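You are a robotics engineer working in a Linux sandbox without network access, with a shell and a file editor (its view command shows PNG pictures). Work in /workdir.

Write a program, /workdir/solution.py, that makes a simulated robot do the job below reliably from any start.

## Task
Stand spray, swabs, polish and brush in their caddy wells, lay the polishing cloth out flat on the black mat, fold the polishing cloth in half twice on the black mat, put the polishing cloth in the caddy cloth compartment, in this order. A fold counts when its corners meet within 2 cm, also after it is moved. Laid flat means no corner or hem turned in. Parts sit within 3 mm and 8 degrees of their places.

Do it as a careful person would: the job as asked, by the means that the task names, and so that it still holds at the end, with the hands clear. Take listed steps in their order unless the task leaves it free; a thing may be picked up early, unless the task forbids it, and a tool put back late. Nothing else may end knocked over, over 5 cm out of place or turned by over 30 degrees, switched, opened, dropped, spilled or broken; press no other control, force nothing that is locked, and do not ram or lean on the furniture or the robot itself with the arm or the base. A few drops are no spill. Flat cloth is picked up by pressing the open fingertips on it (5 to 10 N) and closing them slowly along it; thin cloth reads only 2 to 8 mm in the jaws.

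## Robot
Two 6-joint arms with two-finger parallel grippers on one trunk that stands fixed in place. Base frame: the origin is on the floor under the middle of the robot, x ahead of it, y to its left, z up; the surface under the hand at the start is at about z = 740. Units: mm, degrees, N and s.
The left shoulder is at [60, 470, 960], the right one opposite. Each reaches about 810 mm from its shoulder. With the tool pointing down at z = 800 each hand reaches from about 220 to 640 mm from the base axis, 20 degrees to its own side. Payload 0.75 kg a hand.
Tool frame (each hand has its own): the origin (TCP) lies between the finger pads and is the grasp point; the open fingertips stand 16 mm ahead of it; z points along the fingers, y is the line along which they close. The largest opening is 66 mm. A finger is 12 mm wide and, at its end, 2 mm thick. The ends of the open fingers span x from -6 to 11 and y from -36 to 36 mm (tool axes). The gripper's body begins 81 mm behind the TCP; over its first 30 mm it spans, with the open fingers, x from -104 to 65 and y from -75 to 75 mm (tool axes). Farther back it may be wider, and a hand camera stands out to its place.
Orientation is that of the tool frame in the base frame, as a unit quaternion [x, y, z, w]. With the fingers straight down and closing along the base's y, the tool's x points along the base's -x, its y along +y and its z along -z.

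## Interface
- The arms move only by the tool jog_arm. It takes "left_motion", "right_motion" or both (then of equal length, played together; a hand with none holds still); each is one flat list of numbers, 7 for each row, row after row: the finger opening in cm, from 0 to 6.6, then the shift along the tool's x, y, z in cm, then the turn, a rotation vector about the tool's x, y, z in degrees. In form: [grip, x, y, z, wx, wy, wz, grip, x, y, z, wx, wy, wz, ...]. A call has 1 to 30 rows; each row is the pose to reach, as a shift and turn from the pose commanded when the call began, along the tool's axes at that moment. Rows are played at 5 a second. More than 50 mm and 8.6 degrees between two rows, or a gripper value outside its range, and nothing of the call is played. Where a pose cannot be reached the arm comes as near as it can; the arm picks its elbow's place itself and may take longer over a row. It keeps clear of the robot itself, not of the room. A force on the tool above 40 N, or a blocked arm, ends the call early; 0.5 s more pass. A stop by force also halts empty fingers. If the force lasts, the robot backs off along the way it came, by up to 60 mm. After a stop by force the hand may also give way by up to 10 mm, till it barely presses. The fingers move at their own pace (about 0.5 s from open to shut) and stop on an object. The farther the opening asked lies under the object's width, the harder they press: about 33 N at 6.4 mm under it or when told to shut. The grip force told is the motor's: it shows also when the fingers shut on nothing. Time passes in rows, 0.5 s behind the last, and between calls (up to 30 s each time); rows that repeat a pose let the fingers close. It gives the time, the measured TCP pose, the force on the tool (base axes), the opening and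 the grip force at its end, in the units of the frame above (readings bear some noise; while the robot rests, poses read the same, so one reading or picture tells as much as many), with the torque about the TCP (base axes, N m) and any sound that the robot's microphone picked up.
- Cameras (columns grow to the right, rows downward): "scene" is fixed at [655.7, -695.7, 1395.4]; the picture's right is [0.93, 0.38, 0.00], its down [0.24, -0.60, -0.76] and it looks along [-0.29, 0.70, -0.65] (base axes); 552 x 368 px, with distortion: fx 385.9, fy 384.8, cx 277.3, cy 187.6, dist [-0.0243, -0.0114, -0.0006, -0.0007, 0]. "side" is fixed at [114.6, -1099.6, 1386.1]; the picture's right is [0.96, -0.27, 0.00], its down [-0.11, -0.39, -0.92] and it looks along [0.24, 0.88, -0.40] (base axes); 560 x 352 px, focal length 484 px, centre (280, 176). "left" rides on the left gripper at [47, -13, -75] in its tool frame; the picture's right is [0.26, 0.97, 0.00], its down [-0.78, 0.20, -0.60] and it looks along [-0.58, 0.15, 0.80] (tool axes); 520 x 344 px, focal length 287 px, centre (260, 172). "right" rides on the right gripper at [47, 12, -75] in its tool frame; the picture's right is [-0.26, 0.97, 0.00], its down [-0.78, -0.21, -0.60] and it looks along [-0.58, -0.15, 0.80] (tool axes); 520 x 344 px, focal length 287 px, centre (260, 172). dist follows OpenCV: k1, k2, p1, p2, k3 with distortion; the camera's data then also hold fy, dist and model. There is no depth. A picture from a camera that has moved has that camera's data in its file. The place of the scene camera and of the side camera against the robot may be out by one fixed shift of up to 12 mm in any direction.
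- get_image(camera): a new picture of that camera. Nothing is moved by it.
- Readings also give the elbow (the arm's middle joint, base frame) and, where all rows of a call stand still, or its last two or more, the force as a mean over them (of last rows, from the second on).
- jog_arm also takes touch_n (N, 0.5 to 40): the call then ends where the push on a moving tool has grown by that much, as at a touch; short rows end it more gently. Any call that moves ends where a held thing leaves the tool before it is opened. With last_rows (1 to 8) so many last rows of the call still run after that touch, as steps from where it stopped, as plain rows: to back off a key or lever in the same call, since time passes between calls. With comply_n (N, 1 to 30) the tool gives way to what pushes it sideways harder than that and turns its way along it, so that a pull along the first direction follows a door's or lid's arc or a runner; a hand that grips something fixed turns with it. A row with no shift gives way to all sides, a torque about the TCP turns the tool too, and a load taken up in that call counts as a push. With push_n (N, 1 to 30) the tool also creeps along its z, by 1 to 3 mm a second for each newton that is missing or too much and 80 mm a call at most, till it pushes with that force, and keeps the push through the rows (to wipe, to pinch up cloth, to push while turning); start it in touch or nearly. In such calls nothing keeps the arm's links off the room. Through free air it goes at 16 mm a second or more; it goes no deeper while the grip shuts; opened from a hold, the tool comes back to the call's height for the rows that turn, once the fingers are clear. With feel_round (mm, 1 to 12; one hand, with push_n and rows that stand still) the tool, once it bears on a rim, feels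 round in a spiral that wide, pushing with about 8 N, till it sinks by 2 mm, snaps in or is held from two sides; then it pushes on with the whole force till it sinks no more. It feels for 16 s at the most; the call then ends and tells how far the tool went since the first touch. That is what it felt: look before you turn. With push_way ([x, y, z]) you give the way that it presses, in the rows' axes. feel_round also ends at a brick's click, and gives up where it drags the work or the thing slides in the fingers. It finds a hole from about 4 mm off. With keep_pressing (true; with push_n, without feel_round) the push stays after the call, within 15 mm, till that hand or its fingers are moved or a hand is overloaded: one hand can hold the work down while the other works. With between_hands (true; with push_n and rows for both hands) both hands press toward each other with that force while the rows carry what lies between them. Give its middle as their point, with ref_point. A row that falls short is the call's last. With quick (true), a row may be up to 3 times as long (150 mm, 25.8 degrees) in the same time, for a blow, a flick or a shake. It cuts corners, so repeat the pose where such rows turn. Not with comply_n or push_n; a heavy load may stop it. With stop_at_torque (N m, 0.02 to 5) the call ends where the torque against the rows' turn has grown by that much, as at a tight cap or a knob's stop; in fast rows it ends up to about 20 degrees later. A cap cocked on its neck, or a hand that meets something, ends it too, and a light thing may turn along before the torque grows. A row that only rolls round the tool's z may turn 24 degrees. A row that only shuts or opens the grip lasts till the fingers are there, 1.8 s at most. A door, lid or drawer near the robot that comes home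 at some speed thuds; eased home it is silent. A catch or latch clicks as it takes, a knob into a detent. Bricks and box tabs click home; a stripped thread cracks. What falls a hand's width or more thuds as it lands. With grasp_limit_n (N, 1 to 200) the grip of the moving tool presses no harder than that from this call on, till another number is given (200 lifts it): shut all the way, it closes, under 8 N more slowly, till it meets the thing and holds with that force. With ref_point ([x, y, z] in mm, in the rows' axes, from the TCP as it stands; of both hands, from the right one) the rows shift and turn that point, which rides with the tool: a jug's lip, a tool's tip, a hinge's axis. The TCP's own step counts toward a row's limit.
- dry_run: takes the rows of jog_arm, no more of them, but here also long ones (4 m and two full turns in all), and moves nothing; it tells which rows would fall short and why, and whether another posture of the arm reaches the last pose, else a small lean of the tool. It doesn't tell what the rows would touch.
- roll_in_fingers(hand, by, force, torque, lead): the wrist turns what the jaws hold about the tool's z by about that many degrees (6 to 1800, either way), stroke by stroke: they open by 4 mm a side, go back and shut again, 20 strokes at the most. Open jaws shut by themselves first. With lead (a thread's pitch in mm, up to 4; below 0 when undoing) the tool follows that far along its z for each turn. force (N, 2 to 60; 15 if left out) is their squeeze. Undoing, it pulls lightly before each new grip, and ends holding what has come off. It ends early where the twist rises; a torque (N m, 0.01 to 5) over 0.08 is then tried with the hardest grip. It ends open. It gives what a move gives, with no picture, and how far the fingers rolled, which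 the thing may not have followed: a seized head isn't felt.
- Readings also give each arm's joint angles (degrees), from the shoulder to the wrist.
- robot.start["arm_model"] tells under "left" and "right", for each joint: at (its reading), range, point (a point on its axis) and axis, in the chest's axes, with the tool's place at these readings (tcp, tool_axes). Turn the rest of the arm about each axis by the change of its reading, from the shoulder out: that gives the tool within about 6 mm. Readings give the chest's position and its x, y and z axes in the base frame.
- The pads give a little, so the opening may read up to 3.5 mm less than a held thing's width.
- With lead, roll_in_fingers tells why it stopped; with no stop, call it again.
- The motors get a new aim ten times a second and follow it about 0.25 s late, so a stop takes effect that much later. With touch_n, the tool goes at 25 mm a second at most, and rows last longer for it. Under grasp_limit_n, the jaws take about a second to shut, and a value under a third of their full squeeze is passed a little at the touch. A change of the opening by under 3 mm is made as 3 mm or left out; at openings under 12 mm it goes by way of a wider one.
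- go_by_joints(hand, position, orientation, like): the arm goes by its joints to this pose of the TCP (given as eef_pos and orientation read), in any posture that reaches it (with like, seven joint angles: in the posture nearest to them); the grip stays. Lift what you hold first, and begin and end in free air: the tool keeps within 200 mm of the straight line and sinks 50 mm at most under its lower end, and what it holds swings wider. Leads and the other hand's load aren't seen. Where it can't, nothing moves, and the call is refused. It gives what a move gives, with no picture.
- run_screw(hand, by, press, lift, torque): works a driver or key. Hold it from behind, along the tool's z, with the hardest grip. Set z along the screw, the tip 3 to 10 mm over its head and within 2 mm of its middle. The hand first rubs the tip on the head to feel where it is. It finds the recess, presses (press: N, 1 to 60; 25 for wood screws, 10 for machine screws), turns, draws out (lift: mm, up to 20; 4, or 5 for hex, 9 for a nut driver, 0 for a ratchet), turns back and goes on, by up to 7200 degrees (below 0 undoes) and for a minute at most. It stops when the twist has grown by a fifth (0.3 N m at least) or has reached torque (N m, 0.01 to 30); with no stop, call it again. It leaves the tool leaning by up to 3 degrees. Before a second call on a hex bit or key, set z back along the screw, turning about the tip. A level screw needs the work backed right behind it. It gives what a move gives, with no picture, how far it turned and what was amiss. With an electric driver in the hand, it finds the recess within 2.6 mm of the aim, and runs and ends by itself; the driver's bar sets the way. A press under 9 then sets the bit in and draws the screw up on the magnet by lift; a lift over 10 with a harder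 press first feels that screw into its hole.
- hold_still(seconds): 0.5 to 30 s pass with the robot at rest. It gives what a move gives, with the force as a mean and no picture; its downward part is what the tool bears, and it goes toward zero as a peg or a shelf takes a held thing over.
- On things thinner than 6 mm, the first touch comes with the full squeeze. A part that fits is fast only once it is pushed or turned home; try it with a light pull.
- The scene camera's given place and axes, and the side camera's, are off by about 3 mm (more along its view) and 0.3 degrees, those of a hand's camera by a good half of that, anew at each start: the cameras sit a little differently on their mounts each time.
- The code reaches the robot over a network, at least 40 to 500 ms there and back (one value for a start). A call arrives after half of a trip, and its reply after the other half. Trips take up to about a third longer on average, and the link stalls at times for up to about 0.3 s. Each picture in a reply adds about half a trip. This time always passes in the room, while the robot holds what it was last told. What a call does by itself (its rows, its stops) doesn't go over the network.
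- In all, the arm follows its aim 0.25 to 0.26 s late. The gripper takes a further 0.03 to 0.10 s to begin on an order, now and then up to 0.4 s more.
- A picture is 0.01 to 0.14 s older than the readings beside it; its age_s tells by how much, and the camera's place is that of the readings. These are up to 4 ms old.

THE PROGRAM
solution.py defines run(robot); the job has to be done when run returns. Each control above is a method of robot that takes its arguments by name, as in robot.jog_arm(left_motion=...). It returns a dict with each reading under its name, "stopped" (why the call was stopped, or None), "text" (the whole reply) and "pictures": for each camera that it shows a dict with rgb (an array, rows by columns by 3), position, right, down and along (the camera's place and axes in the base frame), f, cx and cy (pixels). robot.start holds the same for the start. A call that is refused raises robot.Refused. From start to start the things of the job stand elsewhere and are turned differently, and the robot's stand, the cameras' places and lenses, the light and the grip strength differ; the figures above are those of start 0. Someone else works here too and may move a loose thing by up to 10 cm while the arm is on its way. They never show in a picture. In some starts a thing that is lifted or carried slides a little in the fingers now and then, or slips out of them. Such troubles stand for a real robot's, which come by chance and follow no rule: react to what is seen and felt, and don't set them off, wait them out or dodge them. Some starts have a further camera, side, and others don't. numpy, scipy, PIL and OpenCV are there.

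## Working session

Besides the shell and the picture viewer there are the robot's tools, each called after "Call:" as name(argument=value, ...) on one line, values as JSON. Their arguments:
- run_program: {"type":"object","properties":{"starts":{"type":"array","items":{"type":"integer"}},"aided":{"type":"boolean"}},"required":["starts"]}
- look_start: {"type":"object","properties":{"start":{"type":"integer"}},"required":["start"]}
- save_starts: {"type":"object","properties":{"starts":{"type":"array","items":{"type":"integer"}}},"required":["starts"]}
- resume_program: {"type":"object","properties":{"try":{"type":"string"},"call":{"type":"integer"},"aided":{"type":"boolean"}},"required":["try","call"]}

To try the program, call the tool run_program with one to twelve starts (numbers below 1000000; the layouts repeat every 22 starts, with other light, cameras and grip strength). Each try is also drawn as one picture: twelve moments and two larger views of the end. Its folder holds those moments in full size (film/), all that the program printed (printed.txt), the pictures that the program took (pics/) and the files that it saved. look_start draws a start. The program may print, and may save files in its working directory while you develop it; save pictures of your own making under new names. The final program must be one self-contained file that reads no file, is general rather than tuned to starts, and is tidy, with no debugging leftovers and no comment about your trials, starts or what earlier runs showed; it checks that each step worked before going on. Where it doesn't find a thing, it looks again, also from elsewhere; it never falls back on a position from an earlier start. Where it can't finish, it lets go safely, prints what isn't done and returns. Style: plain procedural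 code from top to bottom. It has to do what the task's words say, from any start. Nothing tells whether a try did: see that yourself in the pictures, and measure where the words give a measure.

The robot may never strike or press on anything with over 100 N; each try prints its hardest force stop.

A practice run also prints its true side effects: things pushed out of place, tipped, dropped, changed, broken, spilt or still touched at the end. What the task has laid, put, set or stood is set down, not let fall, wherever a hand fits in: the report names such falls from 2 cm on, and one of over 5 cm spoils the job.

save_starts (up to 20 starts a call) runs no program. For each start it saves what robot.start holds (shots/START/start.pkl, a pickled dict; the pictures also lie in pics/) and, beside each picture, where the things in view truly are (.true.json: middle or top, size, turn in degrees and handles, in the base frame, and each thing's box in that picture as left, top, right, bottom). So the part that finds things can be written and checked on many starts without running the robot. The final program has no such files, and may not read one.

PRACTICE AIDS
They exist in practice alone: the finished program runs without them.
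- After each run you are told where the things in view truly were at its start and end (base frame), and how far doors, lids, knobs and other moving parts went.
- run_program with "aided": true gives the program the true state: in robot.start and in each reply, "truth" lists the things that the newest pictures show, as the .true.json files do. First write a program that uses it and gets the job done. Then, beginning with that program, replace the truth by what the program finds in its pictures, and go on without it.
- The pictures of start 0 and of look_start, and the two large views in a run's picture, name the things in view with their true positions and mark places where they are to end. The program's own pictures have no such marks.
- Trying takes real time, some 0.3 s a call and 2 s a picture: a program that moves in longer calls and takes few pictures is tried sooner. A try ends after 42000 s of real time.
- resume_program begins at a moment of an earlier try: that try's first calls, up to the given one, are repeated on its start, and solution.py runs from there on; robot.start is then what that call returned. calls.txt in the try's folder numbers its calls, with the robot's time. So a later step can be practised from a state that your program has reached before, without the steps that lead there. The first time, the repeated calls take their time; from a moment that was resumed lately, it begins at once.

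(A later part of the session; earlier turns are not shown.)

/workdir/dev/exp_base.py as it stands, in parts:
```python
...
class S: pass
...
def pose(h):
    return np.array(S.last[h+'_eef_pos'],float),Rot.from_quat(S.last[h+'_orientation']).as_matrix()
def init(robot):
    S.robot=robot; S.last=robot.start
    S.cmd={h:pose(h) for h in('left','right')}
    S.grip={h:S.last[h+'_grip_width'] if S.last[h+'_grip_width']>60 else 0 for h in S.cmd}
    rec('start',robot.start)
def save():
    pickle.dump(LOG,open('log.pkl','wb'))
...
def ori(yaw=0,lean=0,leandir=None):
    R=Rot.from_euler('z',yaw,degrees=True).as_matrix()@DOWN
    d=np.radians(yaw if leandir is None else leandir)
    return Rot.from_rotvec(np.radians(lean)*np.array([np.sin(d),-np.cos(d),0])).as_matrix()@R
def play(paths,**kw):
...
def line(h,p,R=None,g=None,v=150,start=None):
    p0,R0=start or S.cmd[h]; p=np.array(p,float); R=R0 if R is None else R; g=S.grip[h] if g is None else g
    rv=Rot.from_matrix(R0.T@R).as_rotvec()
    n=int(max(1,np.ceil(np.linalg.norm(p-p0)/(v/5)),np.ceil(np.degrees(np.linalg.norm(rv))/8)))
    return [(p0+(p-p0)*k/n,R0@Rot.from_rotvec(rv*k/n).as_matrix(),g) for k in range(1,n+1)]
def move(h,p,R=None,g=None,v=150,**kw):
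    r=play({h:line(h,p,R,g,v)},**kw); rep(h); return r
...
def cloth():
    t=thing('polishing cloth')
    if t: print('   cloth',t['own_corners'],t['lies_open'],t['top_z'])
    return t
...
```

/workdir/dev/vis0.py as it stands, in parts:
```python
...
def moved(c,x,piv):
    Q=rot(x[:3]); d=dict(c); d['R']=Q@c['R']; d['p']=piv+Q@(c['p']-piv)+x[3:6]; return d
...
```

```bash
cd /workdir
cat > dev/e4.py <<'EOF'
import sys,io
def run(robot):
    init(robot); so=sys.stdout; sys.stdout=open('out.txt','w')
    np.set_printoptions(precision=1,suppress=True,linewidth=200)
    h='left'; R=ori(0)
    move(h,[500,370,900],R); move(h,[500,370,860],R,v=60)
    for ax in range(3):
        o=[];p0=pose(h)[0]
        for d in [1.5]*6+[-1.5]*8:
            p=S.cmd[h][0].copy(); p[ax]+=d; play({h:[(p,R,66)]}); o.append(pose(h)[0]-p0)
        print('axis',ax); print(np.array(o).T)
    for tgt in ([450,350,850],[560,380,850],[420,400,850],[520,300,850]):
        tgt=np.array(tgt,float); play({h:line(h,tgt+[0,0,30],R)}); play({h:line(h,tgt,R,v=60)}); o=[pose(h)[0]-tgt]
        for k in range(6):
            play({h:[(S.cmd[h][0]-o[-1]*.9,R,66)]}); o.append(pose(h)[0]-tgt)
        print('servo'); print(np.array(o).T)
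        o=[]
        for k in range(4):
            play({h:line(h,S.cmd[h][0]-[0,0,6],R,v=15)}); o.append(pose(h)[0]-tgt)
        print('down'); print(np.array(o).T)
    sys.stdout.close(); sys.stdout=so; save()
EOF
cat dev/exp_base.py dev/e4.py > solution.py
```

```text
(no output)
```

Call:
run_program(starts=[2])

```text
start 2: the program ran to its end; ended at 87 s after 92 calls; force stops 0; side effects: none; picture: runs/006_start2/film.png
truly, at the start (base frame, mm): spray bottle middle [320.0, 141.0, 791.0], turned 13.0 degrees; swab tube middle [345.0, 429.0, 781.0], turned -164.0 degrees; polish bottle middle [362.0, 231.0, 777.0], turned -114.0 degrees; lens brush middle [348.0, 370.0, 780.0], turned -121.0 degrees; polishing cloth middle [557.0, -151.0, 754.0], its own corners [[552.0, -34.0, 741.0], [571.0, -123.0, 742.0], [655.0, -274.0, 741.0], [438.0, -162.0, 741.0]], 34% lying open; black mat top [496.0, -123.0, 740.0], turned -96.0 degrees; caddy cloth compartment top [527.0, 181.0, 744.0], turned -96.0 degrees; disc care caddy middle [531.0, 220.0, 753.0], turned -96.0 degrees
truly, at the end (base frame, mm): spray bottle middle [320.0, 141.0, 791.0], turned 13.0 degrees; swab tube middle [345.0, 429.0, 781.0], turned -164.0 degrees; polish bottle middle [362.0, 231.0, 777.0], turned -114.0 degrees; lens brush middle [348.0, 370.0, 780.0], turned -121.0 degrees; polishing cloth middle [557.0, -151.0, 754.0], its own corners [[552.0, -34.0, 741.0], [571.0, -123.0, 742.0], [655.0, -274.0, 741.0], [438.0, -162.0, 741.0]], 34% lying open; black mat top [496.0, -123.0, 740.0], turned -96.0 degrees; caddy cloth compartment top [527.0, 181.0, 744.0], turned -96.0 degrees; disc care caddy middle [531.0, 220.0, 753.0], turned -96.0 degrees
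```

```bash
cd /workdir; cat runs/006_start2/out.txt
```

```text
left t 2.2 pos [497.2 366.8 902.6] err [-2.8 -3.2  2.6] rot [0.  0.8 0. ] F [-10.4, 2.3, -0.7] grip 65.9 0.0
left t 3.6 pos [503.  365.8 865.4] err [ 3.  -4.2  5.4] rot [-0.3 -0.5 -0.1] F [1.9, -1.6, 3.4] grip 65.9 0.1
axis 0
[[ -0.4  -1.2  -0.6   0.9   1.9   3.9   4.1   4.6   3.6   0.7  -1.2  -2.7  -4.   -4.9]
 [  0.4   0.8   1.7   1.4   1.4   0.9   0.9   0.7   1.2   1.6   2.4   2.7   2.9   3.2]
 [ -2.6  -4.5  -4.7  -6.   -5.3  -5.3  -5.3  -5.2  -6.7  -9.2 -11.5 -11.9 -11.  -11.5]]
axis 1
[[ 0.2 -0.5 -0.8 -1.1 -0.9 -1.2 -1.2 -1.2 -1.2 -1.3 -1.8 -2.1 -2.3 -2.8]
 [-0.3  0.   1.2  2.8  4.2  5.4  5.4  5.4  5.4  5.5  3.4  2.7  1.5 -0.6]
 [ 0.9  0.9  0.8  0.5  0.6  0.6  0.6  0.6  0.6  0.6  0.6  0.5  0.7  0.6]]
axis 2
[[-0.9 -1.3 -1.5 -2.  -2.1 -2.2 -2.1 -1.5 -0.5  0.   1.1  2.   3.   3.7]
 [ 0.   0.1  0.2  0.4  0.2  0.3  0.3  0.1 -0.2 -0.5 -0.6 -1.  -1.  -1.3]
 [ 0.   0.4  0.6  1.   2.7  4.3  4.4  4.3  4.5  4.6  4.5  4.7  4.6  4.5]]
servo
[[ 3.3  1.1  0.3 -0.3 -0.3 -1.4 -2.1]
 [-0.9  0.2  0.3 -0.1 -0.1  0.2  0.6]
 [ 5.9  0.5 -1.3 -1.5 -1.5 -1.4 -1.4]]
down
[[ -0.6   1.    2.    1.9]
 [  0.   -0.3  -0.7  -0.6]
 [ -2.2  -8.4 -13.1 -19.7]]
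servo
[[ 3.1 -0.1 -0.7 -1.8 -2.3 -0.2 -0.2]
 [-2.1 -1.8 -1.4 -0.1  0.5  0.3  0.1]
 [ 4.8 -1.5 -2.2 -2.2 -1.   1.8  0.4]]
down
[[  1.8   3.9   4.    4.5]
 [  0.   -0.6  -0.4  -0.7]
 [ -3.2  -7.3 -13.  -17.7]]
servo
[[ 4.7  0.6 -0.8 -0.9 -0.9 -1.5 -2. ]
 [-0.4  0.2  0.  -0.2 -0.3 -0.2 -0.3]
 [ 5.4 -0.1 -0.6 -0.6 -0.6 -0.5 -1.5]]
down
[[ -0.7   2.1   3.4   4.5]
 [ -0.4  -0.8  -1.3  -1.3]
 [ -6.6  -9.8 -16.1 -21.9]]
servo
[[ 3.8  0.9  0.8 -0.9 -1.3 -2.8 -1.4]
 [-0.6  0.  -0.1  0.5  0.6  0.9  0.6]
 [ 5.9 -0.1 -0.3 -2.2 -2.2 -2.3  0.5]]
down
[[ -0.2   2.1   3.3   3.5]
 [  0.3  -0.5  -1.3  -1. ]
 [ -2.2  -6.1 -11.8 -17.4]]
```

```bash
mkdir -p /workdir/src && cd /workdir && cat > src/a_core.py <<'EOF'
"""Stands four bottles in their caddy wells, then spreads, folds and stows the polishing cloth.

Lengths are in mm and angles in radians unless a name says otherwise. Poses are true poses in the
base frame: the arms' joint offsets are estimated from the edges of the mat and the caddy.
"""
from types import SimpleNamespace

import cv2
import numpy as np
from scipy.ndimage import map_coordinates
from scipy.spatial.transform import Rotation

HANDS = ("left", "right")
UP = np.array([0.0, 0.0, 1.0])
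TABLE = 740.0
OPEN = 66.0
TIP = 16.0
SHOULDER = {"left": np.array([60.0, 470.0, 960.0]), "right": np.array([60.0, -470.0, 960.0])}
UPPER_ARM = np.array([59.55, 0.0, 300.0])
FOREARM = 300.0
WRIST_TO_TCP = 200.0
REACH = 588.0
HAND_CAMERA = {"left": (np.array([47.0, -13.0, -75.0]), np.array([-0.577, 0.154, 0.802])),
               "right": (np.array([47.0, 13.0, -75.0]), np.array([-0.577, -0.154, 0.802]))}

MAT_HALF = np.array([235.0, 198.0])
CADDY_HALF = np.array([102.0, 142.0])
CADDY_TOP = TABLE + 26.0
CADDY_FLOOR = TABLE + 4.0
COMPARTMENT = np.array([0.0, -40.0])
# x, y and radius of each well in the caddy's frame
WELLS = {"spray": (73.5, 99.4, 16.35), "swabs": (23.5, 99.4, 13.45),
         "polish": (-24.3, 99.4, 12.5), "brush": (-69.15, 99.4, 9.5)}

# Layout of the estimated state: per hand six joint offsets and the camera's turn and shift,
# the scene camera's turn and shift, and x, y and yaw of the mat and of the caddy.
SLOT = {"left": slice(0, 12), "right": slice(12, 24), "scene": slice(24, 30),
        "mat": slice(30, 33), "caddy": slice(33, 36)}
HAND_SIGMA = np.r_[[0.017] * 3, [0.045] * 3, [0.003] * 3, [1.5] * 3]
STATE_SIGMA = np.r_[HAND_SIGMA, HAND_SIGMA, [0.006] * 3, [7.0] * 3, [15.0, 15.0, 0.04] * 2]
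JOINT_PLAY = 0.002

S = SimpleNamespace()


class Unfinished(Exception):
    """A step could not be done."""


# ---------------------------------------------------------------- geometry

def rot(vector):
    return Rotation.from_rotvec(vector).as_matrix()


def rotvec(matrix):
    return Rotation.from_matrix(matrix).as_rotvec()


def rz(a):
    return np.array([[np.cos(a), -np.sin(a), 0], [np.sin(a), np.cos(a), 0], [0, 0, 1]])


def ry(a):
    return np.array([[np.cos(a), 0, np.sin(a)], [0, 1, 0], [-np.sin(a), 0, np.cos(a)]])


def norm(v):
    return np.linalg.norm(v, axis=-1)


def unit(v):
    return v / (norm(v)[..., None] + 1e-9)


def heading(v):
    return np.arctan2(v[1], v[0])


def direction(a):
    return np.array([np.cos(a), np.sin(a)])


def wrap(a):
    return (a + np.pi) % (2 * np.pi) - np.pi


def at(xy, z):
    xy = np.asarray(xy, float)[..., :2]
    return np.concatenate([xy, np.broadcast_to(z, xy.shape[:-1])[..., None]], -1)


def from_frame(frame, xy):
    return np.asarray(xy, float) @ rz(frame[2])[:2, :2].T + frame[:2]


def to_frame(frame, xy):
    return (np.asarray(xy, float)[..., :2] - frame[:2]) @ rz(frame[2])[:2, :2]


def frame(body):
    return S.x[SLOT[body]]


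def tool_axes(yaw, lean=0.0):
    """Fingers down, leaning towards the heading yaw and closing level, across that heading."""
    return rz(yaw) @ ry(np.pi - lean)


def forward(hand, q):
    upper = rz(q[0]) @ ry(q[1])
    lower = upper @ ry(q[2])
    axes = lower @ rz(q[3]) @ ry(q[4]) @ rz(q[5])
    return SHOULDER[hand] + upper @ UPPER_ARM + FOREARM * lower[:, 2] + WRIST_TO_TCP * axes[:, 2], axes


def inverse(hand, p, axes):
    wrist = p - WRIST_TO_TCP * axes[:, 2] - SHOULDER[hand]
    a, b, d = norm(UPPER_ARM), FOREARM, norm(wrist)
    slope = np.arctan2(norm(wrist[:2]), wrist[2])
    upper = slope - np.arccos(np.clip((a * a + d * d - b * b) / (2 * a * d), -1, 1))
    lower = slope + np.arccos(np.clip((b * b + d * d - a * a) / (2 * b * d), -1, 1))
    shoulder = upper - np.arctan2(UPPER_ARM[0], UPPER_ARM[2])
    rest = (rz(heading(wrist)) @ ry(lower)).T @ axes
    roll = wrap(2 * heading(rest[:, 2])) / 2
    rest = rz(-roll) @ rest
    return np.array([heading(wrist), shoulder, lower - shoulder, roll,
                     np.arctan2(rest[0, 2], rest[2, 2]), np.arctan2(rest[1, 0], rest[1, 1])])


def reachable(hand, p, axes):
    """The pose lies well inside the arm's range and away from the stretched wrist."""
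    if not 260 < norm(p - WRIST_TO_TCP * axes[:, 2] - SHOULDER[hand]) < REACH:
        return False
    q = np.degrees(inverse(hand, p, axes))
    return q[1] < 66 and 10 < q[4] < 118 and abs(q[3]) < 70 and abs(q[5]) < 160


def offset_pose(hand, q, offsets, p, axes):
    """Carries a pose that rides on the hand along with a change of the joint angles q."""
    (p0, axes0), (p1, axes1) = forward(hand, q), forward(hand, q + offsets)
    turn = axes1 @ axes0.T
    return p1 + turn @ (p - p0), turn @ axes


# ---------------------------------------------------------------- moving the arms

def joints(hand):
    q = np.radians(S.reading[hand + "_joint angles"])[[0, 1, 3, 4, 5, 6]]
    return q * [-1, 1, 1, -1, 1, -1] if hand == "left" else q


def pose(hand):
    """Where the tool truly is."""
    axes = Rotation.from_quat(S.reading[hand + "_orientation"]).as_matrix()
    return offset_pose(hand, joints(hand), S.x[SLOT[hand]][:6], np.array(S.reading[hand + "_eef_pos"]), axes)


def as_read(hand, p, axes):
    return offset_pose(hand, inverse(hand, p, axes), -S.x[SLOT[hand]][:6], p, axes)


def aim(hand):
    """The true pose that the present command stands for."""
    p, axes = S.command[hand]
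    return offset_pose(hand, inverse(hand, p, axes), S.x[SLOT[hand]][:6], p, axes)


def rebase(hand, gain=1.0, turn_gain=0.0):
    """Takes a share of the tool's lag behind its command into the following moves."""
    p, axes = S.command[hand]
    read_axes = Rotation.from_quat(S.reading[hand + "_orientation"]).as_matrix()
    S.command[hand] = (p + gain * (np.array(S.reading[hand + "_eef_pos"]) - p),
                       rot(turn_gain * rotvec(read_axes @ axes.T)) @ axes)


def grip_width(hand):
    return S.reading[hand + "_grip_width"]


def play(rows, **options):
    """Plays rows of (position, axes, opening) for each hand; returns why it stopped, or None."""
    for first in range(0, max(map(len, rows.values())), 30):
        motions, last = {}, {}
        for hand, poses in rows.items():
            p0, axes0 = S.command[hand]
            motion = []
            for p, axes, opening in poses[first:first + 30]:
                p, axes = as_read(hand, p, axes)
                motion += [opening / 10, *(axes0.T @ (p - p0) / 10), *np.degrees(rotvec(axes0.T @ axes))]
                last[hand] = (p, axes), opening
            motions[hand + "_motion"] = [float(v) for v in motion]
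        S.reading = S.robot.jog_arm(**motions, **options)
        for hand in rows:
            S.command[hand], S.opening[hand] = last[hand]
            if S.reading["stopped"]:
                rebase(hand, 1.0, 1.0)
        if S.reading["stopped"]:
            return S.reading["stopped"]
    return None


def move(paths, speed=200.0, openings=None, **options):
    """Moves one or both hands in step along straight lines through lists of (position, axes)."""
    rows = {hand: [] for hand in paths}
    now = {hand: aim(hand) for hand in paths}
    for goals in zip(*paths.values()):
        goals = dict(zip(paths, goals))
        turns = {hand: rotvec(goals[hand][1] @ now[hand][1].T) for hand in paths}
        count = max(max(norm(goals[hand][0] - now[hand][0]) / (speed / 5), norm(turns[hand]) / 0.125)
                    for hand in paths)
        for hand, (p, axes) in now.items():
            opening = float((openings or {}).get(hand, S.opening[hand]))
            for s in np.linspace(0, 1, int(count) + 2)[1:]:
                rows[hand].append((p + s * (goals[hand][0] - p), rot(s * turns[hand]) @ axes, opening))
        now = goals
    return play(rows, **options)


def go(hand, p, axes=None, speed=200.0, opening=None, **options):
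    axes = aim(hand)[1] if axes is None else axes
    openings = None if opening is None else {hand: opening}
    return move({hand: [(np.asarray(p, float), axes)]}, speed, openings, **options)


def settle(goals, tolerance=1.5, tries=4):
    """Works off the joints' friction until each hand is at its (position, axes)."""
    for _ in range(tries):
        if all(norm(pose(hand)[0] - goal[0]) < tolerance for hand, goal in goals.items()):
            break
        for hand in goals:
            rebase(hand, 0.85, 0.5)
        move({hand: [goal] for hand, goal in goals.items()})


def set_grip(hand, opening, rows=3, **options):
    play({hand: [(*aim(hand), opening)] * rows}, **options)


def travel(hand, p, axes, clear, speed=200.0, opening=None):
    """Goes to a pose by way of the height clear."""
    p0, axes0 = aim(hand)
    path = [(at(p0, clear), axes0)] if p0[2] < clear - 5 else []
    path += [(at(p, clear), axes)] if p[2] < clear - 5 else []
    stopped = move({hand: path + [(p, axes)]}, speed, None if opening is None else {hand: opening})
    if not stopped:
        rebase(hand, 0.4, 0.3)
    return stopped


def park(*hands):
    """Takes the hands back to their own sides, high above the table."""
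    paths = {}
    for hand in hands:
        p, axes = aim(hand)
        side = np.sign(SHOULDER[hand][1])
        paths[hand] = [(at(p, max(p[2], TABLE + 190)), axes),
                       (np.array([330.0, side * 340, TABLE + 290]), tool_axes(-side * 0.45))]
    move(paths)


# ---------------------------------------------------------------- cameras

def finger_free(hand, opening, shape):
    """The pixels of a hand camera that its fingers do not cover."""
    a = np.array([263 - 1.45 * opening, 107 - 0.36 * opening])
    b = np.array([263 + 1.40 * opening, 107 + 0.35 * opening])
    shut = OPEN - opening
    fingers = [[a + [8, -8], [0, np.interp(opening, [40, 66], [104, 84])], [0, 344],
                [56 + 2.9 * shut, 344], a + [9, 30]],
               [b + [0, -9], [520, 208 - 0.27 * shut], [520, 344], [371 - 1.9 * shut, 344], b + [-19, 20]]]
    free = np.ones(shape, np.float32)
    for outline in fingers:
        cv2.fillPoly(free, [np.round(outline).astype(np.int32)], 0)
    return free if hand == "left" else np.ascontiguousarray(free[:, ::-1])


def make_view(name, picture):
    rgb = picture["rgb"].astype(np.float32)
    mean = rgb.mean(2) + 10
    view = SimpleNamespace(
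        name=name, rgb=rgb, light=mean, colourful=(rgb.max(2) - rgb.min(2)) / mean,
        warm=(rgb[..., 0] - rgb[..., 2]) / mean, free=np.ones(mean.shape, np.float32),
        f=np.array([picture["f"], picture.get("fy", picture["f"])]),
        centre=np.array([picture["cx"], picture["cy"]]) - 0.5, dist=picture.get("dist", np.zeros(5)),
        given=(np.array(picture["position"], float), Rotation.from_matrix(
            np.array([picture["right"], picture["down"], picture["along"]]).T).as_matrix()))
    if name in HANDS:
        view.q = joints(name)
        view.free = finger_free(name, grip_width(name), mean.shape)
    view.p, view.axes = camera_pose(view, S.x)
    return view


def camera_pose(view, x, play_in_joints=0.0):
    own = x[SLOT[view.name]]
    p, axes = view.given
    p, axes = p + axes @ own[-3:], axes @ rot(own[-6:-3])
    return offset_pose(view.name, view.q, own[:6] + play_in_joints, p, axes) if view.name in HANDS else (p, axes)


def project(view, points, camera=None):
    p, axes = camera or (view.p, view.axes)
    local = (points - p) @ axes
    depth = np.maximum(local[..., 2], 1.0)
    x, y = local[..., 0] / depth, local[..., 1] / depth
    k1, k2, p1, p2, k3 = view.dist
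    r = np.minimum(x * x + y * y, 1.5)
    radial = 1 + r * (k1 + r * (k2 + r * k3))
    return np.stack([x * radial + 2 * p1 * x * y + p2 * (r + 2 * x * x),
                     y * radial + p1 * (r + 2 * y * y) + 2 * p2 * x * y], -1) * view.f + view.centre


def sample(image, pixels, order=1):
    return map_coordinates(image, [pixels[..., 1], pixels[..., 0]], order=order, mode="constant")


def table_grid(centre, half, step):
    xs, ys = (np.arange(c - h, c + h + step / 2, step) for c, h in zip(centre, half))
    return np.stack(np.meshgrid(xs, ys, indexing="ij"), -1)


def view_pose(hand, target, distance, yaw=None, row=0.0):
    """The steepest reachable pose whose camera sees the target from this distance.

    row turns the line of sight from the picture's middle towards its top (radians).
    """
    place, along = HAND_CAMERA[hand]
    sight = place + distance * unit(along + row * np.array([0.78, 1.3 * -along[1], 0.6]))
    outward = heading(target - SHOULDER[hand])
    yaw = outward if yaw is None else yaw
    for lean in np.radians(np.arange(-24, 40, 4)):
        axes = rot(lean * np.array([np.sin(outward), -np.cos(outward), 0])) @ tool_axes(yaw)
        if reachable(hand, target - axes @ sight, axes):
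            return target - axes @ sight, axes
    return None


# ---------------------------------------------------------------- mat, caddy and self-calibration

def outline(half, step):
    """Points on a rectangle's sides, with their outward normals."""
    points, normals = [], []
    for normal in np.array([[1.0, 0], [-1, 0], [0, 1], [0, -1]]):
        length = half @ np.abs(normal[::-1])
        for s in np.linspace(6 - length, length - 6, int(2 * length / step)):
            points.append(normal * half + s * normal[::-1])
            normals.append(normal)
    return np.array(points), np.array(normals)


def landmarks(view):
    """Edge points of mat, caddy and wells: rows of x, y, normal, z and kind (0 mat, 1 caddy, 2 well)."""
    points, normals = outline(MAT_HALF + 0.3, 10)
    rows = [np.c_[points, normals, np.full(len(points), TABLE), np.zeros(len(points))]]
    points, normals = outline(CADDY_HALF - 0.4, 7)
    wall_seen = ((to_frame(frame("caddy"), view.p) - points) * normals).sum(1) > 0
    rows.append(np.c_[points, normals, np.where(wall_seen, TABLE, CADDY_TOP), np.ones(len(points))])
    normals = direction(np.arange(24) * np.pi / 12).T
    for name, (x, y, radius) in WELLS.items():
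        if name not in S.filled:
            rows.append(np.c_[[x, y] + radius * normals, normals, np.full(24, CADDY_TOP), np.full(24, 2)])
    return np.vstack(rows)


def landmark_points(marks, x, shift=0.0):
    xy = marks[:, :2] + shift
    return at(np.where(marks[:, 5:] == 0, from_frame(x[SLOT["mat"]], xy), from_frame(x[SLOT["caddy"]], xy)),
              marks[:, 4])


def landmark_pixels(view, marks, x, camera):
    """The landmarks' pixels and their outward normals in the picture."""
    pixels = project(view, landmark_points(marks, x), camera)
    along = project(view, landmark_points(marks, x, marks[:, [3, 2]] * [-1, 1]), camera) - pixels
    return pixels, unit(along[:, ::-1] * [-1, 1])


def strongest_step(profiles, allowed, offsets, least):
    """Sub-pixel place of the best rising step in each profile (sampled at half pixels)."""
    rise = np.where(allowed, profiles[:, 8:-4] - profiles[:, 4:-8], 0)
    offsets = offsets[6:-6]
    peak = (rise >= np.roll(rise, 1, 1)) & (rise >= np.roll(rise, -1, 1))
    score = peak * np.minimum(rise, 3 * least + 0.2 * rise) * (1 - 0.5 * (offsets / offsets[-1]) ** 2)
    best = score[:, 1:-1].argmax(1) + 1
    rows = np.arange(len(rise))
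    a, b, c = rise[rows, best - 1], rise[rows, best], rise[rows, best + 1]
    found = (score[rows, best] > least) & (a > 0) & (c > 0)
    return found, offsets[best] + 0.5 * np.clip((a - c) / (2 * (a - 2 * b + c) - 1e-6), -0.5, 0.5)


def measure_landmarks(view, marks, x, camera, span):
    """Searches across each edge; returns which could be seen, which were found, and where."""
    pixels, normals = landmark_pixels(view, marks, x, camera)
    offsets = np.arange(-span - 3, span + 3.1, 0.5)
    lines = pixels[:, None] + normals[:, None] * offsets[:, None]
    kind = marks[:, 5:]
    red, light = sample(view.rgb[..., 0], lines), sample(view.light, lines)
    profiles = np.where(kind == 0, red, np.where(kind == 1, red - sample(view.rgb[..., 2], lines), 2 * light))
    free, grey = sample(view.free, lines) > 0.99, sample(view.colourful, lines) < 0.35
    outside = np.where(kind == 2, grey[:, 12:] & (light[:, 12:] < 190), sample(view.warm, lines)[:, 10:-2] > 0.15)
    found, shift = strongest_step(profiles, free[:, :-12] & free[:, 12:] & grey[:, :-12] & outside, offsets, 15)
    return free.all(1), found, pixels + normals * shift[:, None], normals


def jacobian(function, x, steps):
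    base = function(x)
    return base, np.array([(function(x + step) - base) / step.sum() for step in np.diag(steps)]).T


def robust_fit(residual, x, prior, covariance, noise, outlier, rounds=3):
    """Gauss-Newton fit with a Gaussian prior; returns the estimate and its covariance."""
    information = np.linalg.inv(covariance)
    steps = 0.01 * np.sqrt(np.diag(covariance))
    for _ in range(rounds):
        r, slope = jacobian(residual, x, steps)
        weighted = slope.T / (1 + (r / outlier) ** 2) / noise ** 2
        hessian = weighted @ slope + information
        x = x - np.linalg.solve(hessian, weighted @ r + information @ (x - prior))
    return x, np.linalg.inv(hessian)


def coarse_turn(view, marks):
    """The turn of a hand camera that best lays the landmarks on the picture's edges."""
    pixels, normals = landmark_pixels(view, marks, S.x, None)
    near = (np.abs(pixels - view.centre) < view.centre + 60).all(1) & (marks[:, 5] < 2)
    points, normals = landmark_points(marks, S.x)[near][::2], normals[near][::2]
    pivot = forward(view.name, view.q)[0]
    steps = np.radians(np.arange(-9, 9.1, 1.0))
    turns = np.stack(np.meshgrid(steps, steps, steps), -1).reshape(-1, 3)
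    pixels = project(view, (points - pivot) @ rot(turns) + pivot)
    colour = cv2.GaussianBlur(np.clip(view.warm, 0.1, 0.4) / 0.3, (0, 0), 2)
    grey = cv2.GaussianBlur((view.colourful < 0.3).astype(np.float32), (0, 0), 2)
    inner, outer = pixels - 3 * normals, pixels + 3 * normals
    fit = (sample(colour, outer, 0) - sample(colour, inner, 0)) * sample(grey, inner, 0) - 0.1
    score = (fit * sample(view.free, inner, 0) * sample(view.free, outer, 0)).sum(1) - 10 * norm(turns)
    turn = rot(turns[score.argmax()])
    return pivot + turn @ (view.p - pivot), turn @ view.axes


def calibrate(view):
    """Refines the state and the view's pose from the edges in it; notes which share of them fits."""
    marks = landmarks(view)
    size = len(S.x)
    prior = np.r_[S.x, np.zeros(6)]
    covariance = np.diag(np.r_[np.zeros(size), np.full(6, JOINT_PLAY ** 2)])
    covariance[:size, :size] = S.covariance
    camera, spans = (view.p, view.axes), (7, 4, 2.5)
    if view.name not in S.calibrated:
        camera, spans = coarse_turn(view, marks) if view.name in HANDS else camera, (12, 7, 4, 2.5)
    x = prior
    for span in spans:
        seen, found, pixels, normals = measure_landmarks(view, marks, x, camera, span)

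        def residual(v):
            predicted = project(view, landmark_points(marks[found], v), camera_pose(view, v, v[size:]))
            return ((predicted - pixels[found]) * normals[found]).sum(1)

        if span == 12:
            x, _ = robust_fit(residual, x, prior, covariance, 4.0, 100.0, 2)
        x, fitted = robust_fit(residual, x, prior, covariance, span / 3, span / 5)
        camera = camera_pose(view, x, x[size:])
    good = found.copy()
    good[found] = np.abs(residual(x)) < 1.0
    view.hits = [int((good & (marks[:, 5] == kind)).sum()) for kind in range(3)]
    view.expected = [int((seen & (marks[:, 5] == kind)).sum()) for kind in range(3)]
    view.surprise = (x - prior) @ np.linalg.solve(covariance, x - prior)
    view.fits = good.sum() >= max(25, 0.3 * seen.sum()) and view.surprise < 60
    if view.fits:
        S.x, S.covariance = x[:size], fitted[:size, :size]
        view.p, view.axes = camera
        S.calibrated.add(view.name)
    return view


def snap(name):
    return make_view(name, S.robot.get_image(camera=name)["pictures"][name])


def look(name):
    return calibrate(snap(name))


def search_body(views, body):
    """Finds the mat or the caddy as a grey rectangle in coloured surroundings; returns pose and score."""
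    step = 4.0
    grid = table_grid((500, 50), (480, 640), step)
    half, z = (MAT_HALF, TABLE) if body == "mat" else (CADDY_HALF, CADDY_TOP - 10)
    total = sum(sample(view.free * np.clip((view.colourful - 0.3) / 0.1, -1, 1), project(view, at(grid, z)))
                for view in views)
    colour = np.clip(total, -1, 1).astype(np.float32)
    offsets = table_grid((0, 0), [step * int(norm(half) / step + 8)] * 2, step)
    best = (-np.inf, None)
    for yaw in np.radians(np.arange(-30, 31, 2)):
        beyond = (np.abs(to_frame(np.array([0, 0, yaw]), offsets)) - half).max(-1)
        kernel = 1.0 * ((beyond > 0) & (beyond < 16)) - 1.0 * ((beyond < 0) & (beyond > -16)) - 0.05 * (beyond < 0)
        score = cv2.filter2D(colour, -1, (kernel / np.abs(kernel).sum()).astype(np.float32),
                             borderType=cv2.BORDER_CONSTANT)
        i, j = np.unravel_index(score.argmax(), score.shape)
        if score[i, j] > best[0]:
            best = (score[i, j], np.r_[grid[i, j], yaw])
    return best[1], best[0]


def loosen(body, place, yaw):
    """Widens the uncertainty of a body that may have moved."""
    S.covariance[SLOT[body], SLOT[body]] += np.diag(np.array([place, place, yaw]) ** 2)


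def begin(robot):
    S.robot, S.reading = robot, robot.start
    S.x, S.covariance = np.zeros(len(STATE_SIGMA)), np.diag(STATE_SIGMA ** 2)
    S.command = {hand: pose(hand) for hand in HANDS}
    S.opening = {hand: OPEN for hand in HANDS}
    S.calibrated, S.filled = set(), set()
EOF
cat > dev/t_search.py <<'EOF'
import sys,pickle,json,time
exec(open('src/a_core.py').read())
np.set_printoptions(precision=1,suppress=True,linewidth=200)
for i in range(40):
    st=pickle.load(open(f'shots/{i}/start.pkl','rb')); T={t['name']:t for t in json.load(open(f'shots/{i}/pics/000_scene.true.json'))['things']}
    begin(SimpleNamespace(start=st)); t=time.time()
    v=make_view('scene',st['pictures']['scene']); o=[]; tr={}
    for b,n,k in(('mat','black mat','top'),('caddy','disc care caddy','centre')):
        p,s=search_body([v],b); tr[b]=np.r_[T[n][k][:2],T[n]['yaw']+90]; o+=[p*[1,1,57.3]-tr[b],round(float(s),2)]; S.x[SLOT[b]]=p
    calibrate(v); o+=[v.hits,v.expected,int(v.surprise),v.fits]
    for h in HANDS:
        w=calibrate(make_view(h,st['pictures'][h])); o+=[h[0],w.hits,w.expected,int(w.surprise),w.fits]
    print(i,*o,frame('mat')*[1,1,57.3]-tr['mat'],frame('caddy')*[1,1,57.3]-tr['caddy'],round(time.time()-t,1))
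EOF
python3 dev/t_search.py
```

```text
0 [5. 6. 1.] 0.63 [ 3. 17.  1.] 0.64 [169, 136, 87] [172, 138, 96] 2 True l [0, 94, 89] [8, 103, 96] 1 True r [83, 14, 0] [83, 21, 0] 4 True [ 3.8 -0.5  0.4] [0.8 4.5 0.3] 1.3
1 [ 2. -1. -0.] 0.62 [ 3. 15. -0.] 0.64 [167, 132, 93] [172, 138, 96] 2 True l [0, 48, 92] [8, 50, 96] 1 True r [61, 0, 0] [68, 0, 0] 6 True [ 2.9 -3.3  0.2] [2.1 2.4 0.2] 1.1
2 [-4. -7. -0.] 0.66 [-7. -6. -0.] 0.73 [172, 138, 73] [172, 138, 96] 3 True l [1, 96, 77] [9, 106, 96] 1 True r [78, 18, 0] [78, 22, 0] 3 True [-0.8 -1.6  0.2] [-1.6  1.5  0.2] 1.1
3 [ 2.  5. -1.] 0.62 [-3. 18.  1.] 0.69 [158, 132, 87] [172, 138, 96] 1 True l [2, 101, 89] [8, 109, 96] 3 True r [66, 10, 0] [72, 10, 0] 6 True [ 3.9 -0.2 -0.3] [ 1.8  3.1 -0.2] 1.0
4 [-10.  -2.  -1.] 0.67 [-12.  -5.   1.] 0.52 [149, 79, 63] [172, 106, 69] 1 True l [17, 86, 87] [26, 96, 96] 8 True r [72, 11, 0] [72, 11, 0] 2 True [-4.7  2.  -0.4] [-2.3  2.5 -0.4] 1.1
5 [-9. -9. -0.] 0.53 [-16.  -2.   2.] 0.53 [108, 85, 84] [172, 117, 96] 3 True l [0, 63, 91] [9, 74, 96] 5 True r [47, 8, 0] [61, 8, 0] 1 True [-2.5 -9.5  0.3] [-3.  -8.4  0.2] 1.0
6 [ 2. -2. -0.] 0.55 [-3.  2.  2.] 0.46 [136, 75, 61] [172, 108, 72] 2 True l [7, 98, 82] [10, 102, 96] 0 True r [94, 21, 0] [90, 21, 0] 4 True [ 1.2 -6.7  0.3] [ 2.1 -4.4  0.2] 1.2
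7 [-3.  1. -0.] 0.7 [-4. 16. -0.] 0.69 [150, 137, 95] [172, 138, 96] 2 True l [52, 113, 27] [52, 115, 28] 15 True r [76, 22, 0] [82, 25, 0] 2 True [ 3.6 -0.2 -0.3] [ 3.9  1.2 -0.2] 1.3
8 [ 5.  7. -1.] 0.76 [ 4. 22. -1.] 0.7 [172, 138, 82] [172, 138, 96] 1 True l [0, 77, 88] [9, 93, 96] 11 True r [89, 15, 0] [87, 20, 0] 2 True [ 2.8  0.5 -0.4] [ 2.3  3.7 -0.3] 1.3
9 [-10.  -2.  -1.] 0.47 [-14.  10.   1.] 0.52 [104, 87, 84] [172, 121, 96] 1 True l [8, 91, 54] [12, 97, 60] 4 True r [70, 15, 0] [74, 14, 0] 7 True [-4.5 -2.6  0.2] [-3.5 -0.9  0.1] 1.1
10 [-2.  6. -0.] 0.64 [-3.  3. -0.] 0.58 [150, 95, 79] [172, 125, 96] 1 True l [36, 111, 50] [34, 106, 48] 4 True r [66, 10, 0] [67, 11, 0] 2 True [-2.3  1.5 -0.6] [-0.2  2.4 -0.6] 1.2
11 [ 5.  7. -1.] 0.48 [ 4. 26.  1.] 0.55 [143, 125, 77] [172, 138, 96] 9 True l [0, 48, 80] [9, 60, 85] 6 True r [66, 11, 0] [72, 14, 0] 3 True [ 6.2  0.8 -0.2] [ 4.7  2.2 -0.1] 1.2
12 [-3.  6.  1.] 0.68 [-5. 15.  1.] 0.69 [172, 137, 82] [172, 138, 96] 2 True l [19, 54, 42] [22, 97, 48] 3 True r [71, 7, 0] [71, 19, 0] 3 True [-0.9 -0.   0.2] [-1.5  2.   0.1] 1.3
13 [-8. -3.  0.] 0.64 [-10.  -8.   0.] 0.53 [138, 79, 69] [172, 107, 77] 1 True l [0, 70, 90] [10, 82, 96] 1 True r [72, 13, 0] [70, 12, 0] 6 True [ 4.8 -2.4 -0.3] [ 4.3 -1.4 -0.4] 1.1
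14 [ 1.  3. -1.] 0.53 [ 1.  7. -1.] 0.78 [124, 138, 85] [172, 138, 96] 1 True l [10, 92, 51] [17, 99, 57] 3 True r [72, 11, 0] [71, 11, 0] 4 True [ 3.3 -0.5 -0.4] [ 3.6  1.9 -0.5] 1.2
15 [-15.  13.   0.] 0.67 [-21.  36.   0.] 0.5 [166, 138, 85] [172, 138, 96] 7 True l [0, 61, 73] [7, 72, 80] 8 True r [87, 13, 0] [86, 18, 0] 1 True [ 1.7 -1.  -0.4] [ 1.7  3.9 -0.3] 1.2
16 [-8. 10.  1.] 0.63 [-13.  25.   1.] 0.66 [171, 138, 75] [172, 138, 96] 2 True l [0, 76, 89] [10, 88, 96] 3 True r [102, 19, 0] [101, 22, 0] 1 True [-4.   2.5  0.3] [-5.4  5.7  0.2] 1.3
17 [-3.  2. -1.] 0.61 [ 0. 10. -1.] 0.57 [148, 117, 50] [152, 138, 96] 3 True l [28, 113, 56] [47, 112, 64] 6 True r [73, 12, 0] [72, 12, 0] 2 True [ 2.  -3.5 -0.6] [ 3.  -1.8 -0.5] 1.1
18 [-2.  9.  0.] 0.47 [ 0. 20.  0.] 0.55 [150, 122, 72] [172, 138, 96] 1 True l [0, 55, 90] [8, 65, 96] 4 True r [76, 13, 0] [76, 13, 0] 12 True [-2.   3.8 -0.8] [ 0.5  5.3 -0.5] 1.1
19 [ 1. -3. -1.] 0.58 [-2.  1. -1.] 0.62 [133, 92, 79] [172, 130, 96] 0 True l [0, 84, 82] [8, 92, 90] 2 True r [67, 13, 0] [67, 12, 0] 6 True [-1.8 -2.4 -0.5] [-1.3 -1.6 -0.5] 1.1
20 [-4.  0. -0.] 0.64 [-2. 12. -0.] 0.7 [161, 135, 89] [172, 138, 96] 4 True l [0, 40, 79] [0, 39, 82] 3 True r [103, 1, 0] [101, 12, 0] 2 True [-3.7 -2.5 -0.5] [-2.2  2.8 -0.4] 1.1
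21 [-2.  7. -0.] 0.72 [ 1. 15. -0.] 0.71 [168, 138, 81] [172, 138, 96] 2 True l [17, 115, 36] [35, 113, 40] 16 True r [94, 5, 0] [97, 10, 0] 8 True [ 0.9 -4.5  0. ] [ 0.2 -1.9 -0.2] 1.2
22 [-3. 10. -1.] 0.6 [-5. 33. -1.] 0.59 [165, 129, 89] [172, 138, 96] 4 True l [0, 63, 92] [0, 62, 96] 2 True r [85, 19, 0] [82, 25, 0] 6 True [-0.7  0.   0.1] [-1.8  4.6  0. ] 1.2
23 [-10.  15.  -0.] 0.67 [-13.  30.  -0.] 0.62 [167, 138, 84] [172, 138, 96] 1 True l [0, 100, 85] [10, 112, 96] 6 True r [70, 0, 0] [79, 0, 0] 11 True [-4.9  0.7  0.4] [-6.9  4.6  0.4] 1.1
24 [ 0.  6. -0.] 0.74 [-3. 22. -0.] 0.67 [169, 138, 80] [172, 138, 96] 1 True l [7, 95, 79] [9, 100, 90] 6 True r [115, 0, 0] [111, 0, 0] 2 True [-1.7  3.2  0.4] [-3.6  6.1  0.4] 1.2
25 [ 2.  5. -1.] 0.67 [-3. 14.  1.] 0.7 [169, 132, 76] [172, 138, 96] 1 True l [0, 90, 90] [8, 99, 96] 2 True r [97, 12, 0] [97, 19, 0] 2 True [ 5.4  1.5 -0.3] [ 4.   4.4 -0.4] 1.1
26 [ 2.  6. -1.] 0.62 [ 0. 11.  1.] 0.69 [165, 126, 85] [172, 138, 96] 2 True l [0, 48, 77] [9, 60, 82] 3 True r [66, 11, 0] [74, 11, 0] 3 True [ 0.5  6.3 -0. ] [0.2 9.1 0.3] 1.1
27 [-1. -1. -0.] 0.62 [-3.  6. -0.] 0.75 [140, 132, 83] [172, 138, 96] 0 True l [0, 48, 58] [8, 56, 60] 6 True r [51, 12, 0] [60, 12, 0] 2 True [ 0.9 -4.8  0.5] [-0.5 -3.1  0.4] 0.9
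28 [-2. -2. -0.] 0.69 [-3.  6. -0.] 0.67 [172, 138, 86] [172, 138, 96] 3 True l [3, 96, 83] [8, 100, 96] 0 True r [89, 13, 0] [87, 13, 0] 3 True [ 0.2 -3.2  0.5] [-0.1 -0.2  0.6] 1.2
29 [ 1. -3. -0.] 0.56 [-8.  4.  2.] 0.47 [110, 79, 74] [172, 108, 86] 1 True l [7, 106, 89] [13, 113, 96] 2 True r [68, 11, 0] [70, 12, 0] 5 True [ 4.9 -3.2  0.2] [ 3.2 -2.2  0.1] 1.1
30 [ 5. -1. -1.] 0.67 [12.  6. -1.] 0.56 [149, 97, 94] [172, 138, 96] 1 True l [0, 68, 90] [8, 79, 96] 9 True r [89, 8, 0] [87, 15, 0] 2 True [ 1.1  0.2 -0.7] [ 2.1  1.6 -0.7] 1.1
31 [-6. 10.  1.] 0.71 [-6. 33.  1.] 0.68 [167, 138, 86] [172, 138, 96] 3 True l [0, 69, 91] [8, 81, 96] 3 True r [86, 14, 0] [89, 16, 0] 6 True [-5.1  0.4  0.3] [-5.   3.4  0.4] 1.1
32 [-2.  6. -0.] 0.57 [ 1. 15. -0.] 0.64 [159, 124, 76] [172, 138, 96] 1 True l [0, 39, 69] [0, 39, 72] 2 True r [59, 10, 0] [66, 11, 0] 2 True [-3.   1.4 -0.1] [-3.6  5.3 -0. ] 1.0
33 [-7.  7. -1.] 0.69 [-11.  26.  -1.] 0.64 [155, 138, 76] [172, 138, 96] 6 True l [1, 102, 79] [11, 113, 96] 9 True r [82, 18, 0] [88, 23, 0] 3 True [ 0.9 -0.2 -0.2] [ 0.4  1.7 -0.2] 1.2
34 [ -3. -10.   1.] 0.62 [ 100. -301.    1.] 0.47 [143, 60, 0] [172, 138, 96] 2 True l [49, 29, 4] [49, 46, 80] 0 True r [21, 45, 0] [65, 99, 43] 7 True [2.3 4.9 0.1] [ 100.7 -298.2    0.2] 1.1
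35 [-8.  8.  0.] 0.45 [ 2. -1.  0.] 0.52 [140, 107, 86] [172, 138, 96] 2 True l [0, 66, 91] [8, 75, 96] 0 True r [74, 13, 0] [73, 13, 0] 4 True [ 5.9 -3.2 -0.5] [ 4.9 -2.  -0.3] 1.0
36 [ 1.  7. -1.] 0.62 [-3. 19. -1.] 0.59 [167, 123, 91] [172, 138, 96] 1 True l [11, 90, 49] [14, 96, 48] 6 True r [70, 19, 0] [68, 19, 0] 4 True [ 2.6  0.9 -0.3] [ 2.   2.4 -0.3] 1.1
37 [ 5. -7.  0.] 0.6 [-1. -4.  0.] 0.46 [130, 71, 75] [172, 102, 77] 1 True l [0, 65, 90] [9, 78, 96] 1 True r [87, 16, 0] [86, 22, 0] 2 True [ 3.5 -6.4 -0.4] [ 3.9 -4.7 -0.5] 1.1
38 [  0. -10.   1.] 0.51 [-357.  -27.   -1.] 0.49 [128, 68, 1] [172, 138, 96] 3 True l [34, 0, 0] [55, 2, 0] 0 True r [78, 0, 0] [76, 0, 0] 0 True [-3.  -1.6  0.2] [-354.8  -27.5    0.1] 1.0
39 [ 1.  2. -1.] 0.56 [-4.  2.  1.] 0.54 [130, 87, 77] [172, 117, 90] 2 True l [0, 85, 90] [9, 96, 96] 3 True r [74, 12, 0] [74, 12, 0] 3 True [-1.3 -5.8 -0.5] [-1.3 -4.2 -0.6] 1.1
```

```bash
cd /workdir; df -h . | tail -1; cat > dev/tail.py <<'EOF'

# ================= development harness
import pickle as _pickle, traceback as _tb, time as _time
np.set_printoptions(precision=1, suppress=True, linewidth=220)
_LOG = []; _OUT = []
def dbg(*a):
    s = f"[{len(_LOG)} t{S.reading['time_s']:.0f}] " + " ".join(f"{x:.2f}" if isinstance(x, (float, np.floating)) else str(x) for x in a)
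    _OUT.append(s)
    if getattr(S, 'echo', False): print(s)
def truth(name):
    for t in getattr(S, 'truth', []):
        if t['name'].startswith(name): return t
def tcloth():
    t = truth('polishing')
    return (np.array(t['own_corners']).astype(int).tolist(), t['lies_open'], t['top_z']) if t else None
class _Proxy:
    def __init__(self, robot):
        self._r = robot; self.start = robot.start; self.Refused = robot.Refused
        S.truth = robot.start.get('truth', [])
    def __getattr__(self, name):
        def call(**kw):
            r = getattr(self._r, name)(**kw)
            if 'truth' in r: S.truth = r['truth']
            slim = dict(r); slim['pictures'] = {k: {a: b for a, b in p.items() if a != 'rgb'} for k, p in r.get('pictures', {}).items()}
            if name != 'dry_run':
                _LOG.append((name, kw, slim))
                extra = [l for l in r.get('text', '').split('\n') if l and not l.startswith(('left_', 'right_', 'chest', 'time_s', 'taken', 'left joints', 'right joints'))]
                if extra or r.get('stopped'): dbg('   REPLY', r.get('stopped'), extra)
            return r
        return call
_run = run
def run(robot):
    t0 = _time.time()
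    try: _run(_Proxy(robot))
    except Exception:
        _OUT.append(_tb.format_exc()); print(_tb.format_exc()[-400:])
    finally:
        _OUT.append(f'real {_time.time() - t0:.0f}')
        _pickle.dump((robot.start, _LOG, {k: v for k, v in vars(S).items() if k not in ('robot', 'views')}), open('log.pkl', 'wb')); open('dbg.txt', 'w').write('\n'.join(_OUT) + '\n')
EOF
cat > dev/replay.py <<'EOF'
"""exec-able helpers: load a run's log and replay a program against it"""
import pickle,glob,cv2,numpy as np,sys
class EndOfLog(BaseException): pass
def load(d):
    start,log,state=pickle.load(open(d+'/log.pkl','rb'))
    files=[f for f in sorted(glob.glob(d+'/pics/*.png'),key=lambda f:int(f.split('/')[-1].split('_')[0])) if not f.split('/')[-1].startswith('000')]
    n=sum(len(r['pictures']) for _,_,r in log); files=files[len(files)-n:]; k=0
    for name,kw,r in log:
        for c,p in r['pictures'].items():
            assert files[k].endswith(c+'.png'),(files[k],c); p['file']=files[k]; k+=1
    return start,log,state
def rgb(p):
    if 'rgb' not in p: p=dict(p,rgb=cv2.imread(p['file'])[...,::-1].copy())
    return p
class Replay:
    class Refused(Exception): pass
    def __init__(s,d,stop=None): s.start,s.log,s.state=load(d); s.i=0; s.stop=stop or len(s.log)
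    def __getattr__(s,name):
        def call(**kw):
            if s.i>=s.stop: raise EndOfLog
            n,k,r=s.log[s.i]
            if n!=name or k.get('camera')!=kw.get('camera'): print('diverged at',s.i,n,name); raise EndOfLog
            s.i+=1; return dict(r,pictures={c:rgb(p) for c,p in r['pictures'].items()})
        return call
def views_of(d,G,names=None,final=True):
    """yields (call number, view, reading, truth) using the run's final calibration"""
    start,log,state=load(d); S=G['S']; G['begin'](G['SimpleNamespace'](start=start))
    for k in ('x','covariance','calibrated'): setattr(S,k,state[k])
    for i,(n,kw,r) in enumerate(log):
        if 'left_eef_pos' in r: S.reading=r
        for c,p in r['pictures'].items():
            if names is None or c in names: yield i+1,G['make_view'](c,rgb(p)),S.reading,{t['name']:t for t in r.get('truth',[])}
EOF
cat > dev/build.sh <<'EOF'
#!/bin/bash
# usage: build.sh files...   (dev build with harness)
cd /workdir; cat "$@" dev/tail.py > solution.py; python3 -m py_compile solution.py && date
EOF
chmod +x dev/build.sh
cat > dev/e5.py <<'EOF'

def run(robot):
    begin(robot)
    scene=make_view('scene',robot.start['pictures']['scene'])
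    S.x[SLOT['mat']]=search_body([scene],'mat')[0]; S.x[SLOT['caddy']]=np.r_[from_frame(frame('mat'),[0,345]),frame('mat')[2]]
    calibrate(scene)
    for h in HANDS: calibrate(make_view(h,robot.start['pictures'][h]))
    park('right')
    for xy,d,yaw in (([0,40],330,0.5),([-100,-120],360,-0.3),([-20,60],220,-1.0),([-100,-100],330,-1.6),([20,99],170,0.0)):
        p=view_pose('left',at(from_frame(frame('caddy'),xy),TABLE),d,yaw); 
        if p is None or p[0][2]<860: dbg('no pose',xy,p); continue
        go('left',*p); v=look('left'); dbg(p[0],v.hits,v.expected,v.surprise,np.degrees(S.x[:6]),np.degrees(np.sqrt(np.diag(S.covariance))[:6]))
    for n in ('spray','swab','polish b','lens'):
        t=truth(n); c=np.array(t['centre'])
        for lean,back,up in ((0,40,100),(0.0,70,35),(0.35,100,20)):
            az=heading(c-SHOULDER['left']); p=at(c[:2]-back*direction(az),max(t['foot_top_z'][1]+up,872))
            travel('left',p,tool_axes(az,lean),900); v=look('left'); dbg(n,v.hits,v.expected,v.surprise,v.fits)
EOF
dev/build.sh src/a_core.py dev/e5.py
```

```text
/dev/vda        252G  1.8G   80G   3% /
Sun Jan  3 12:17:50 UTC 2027
```

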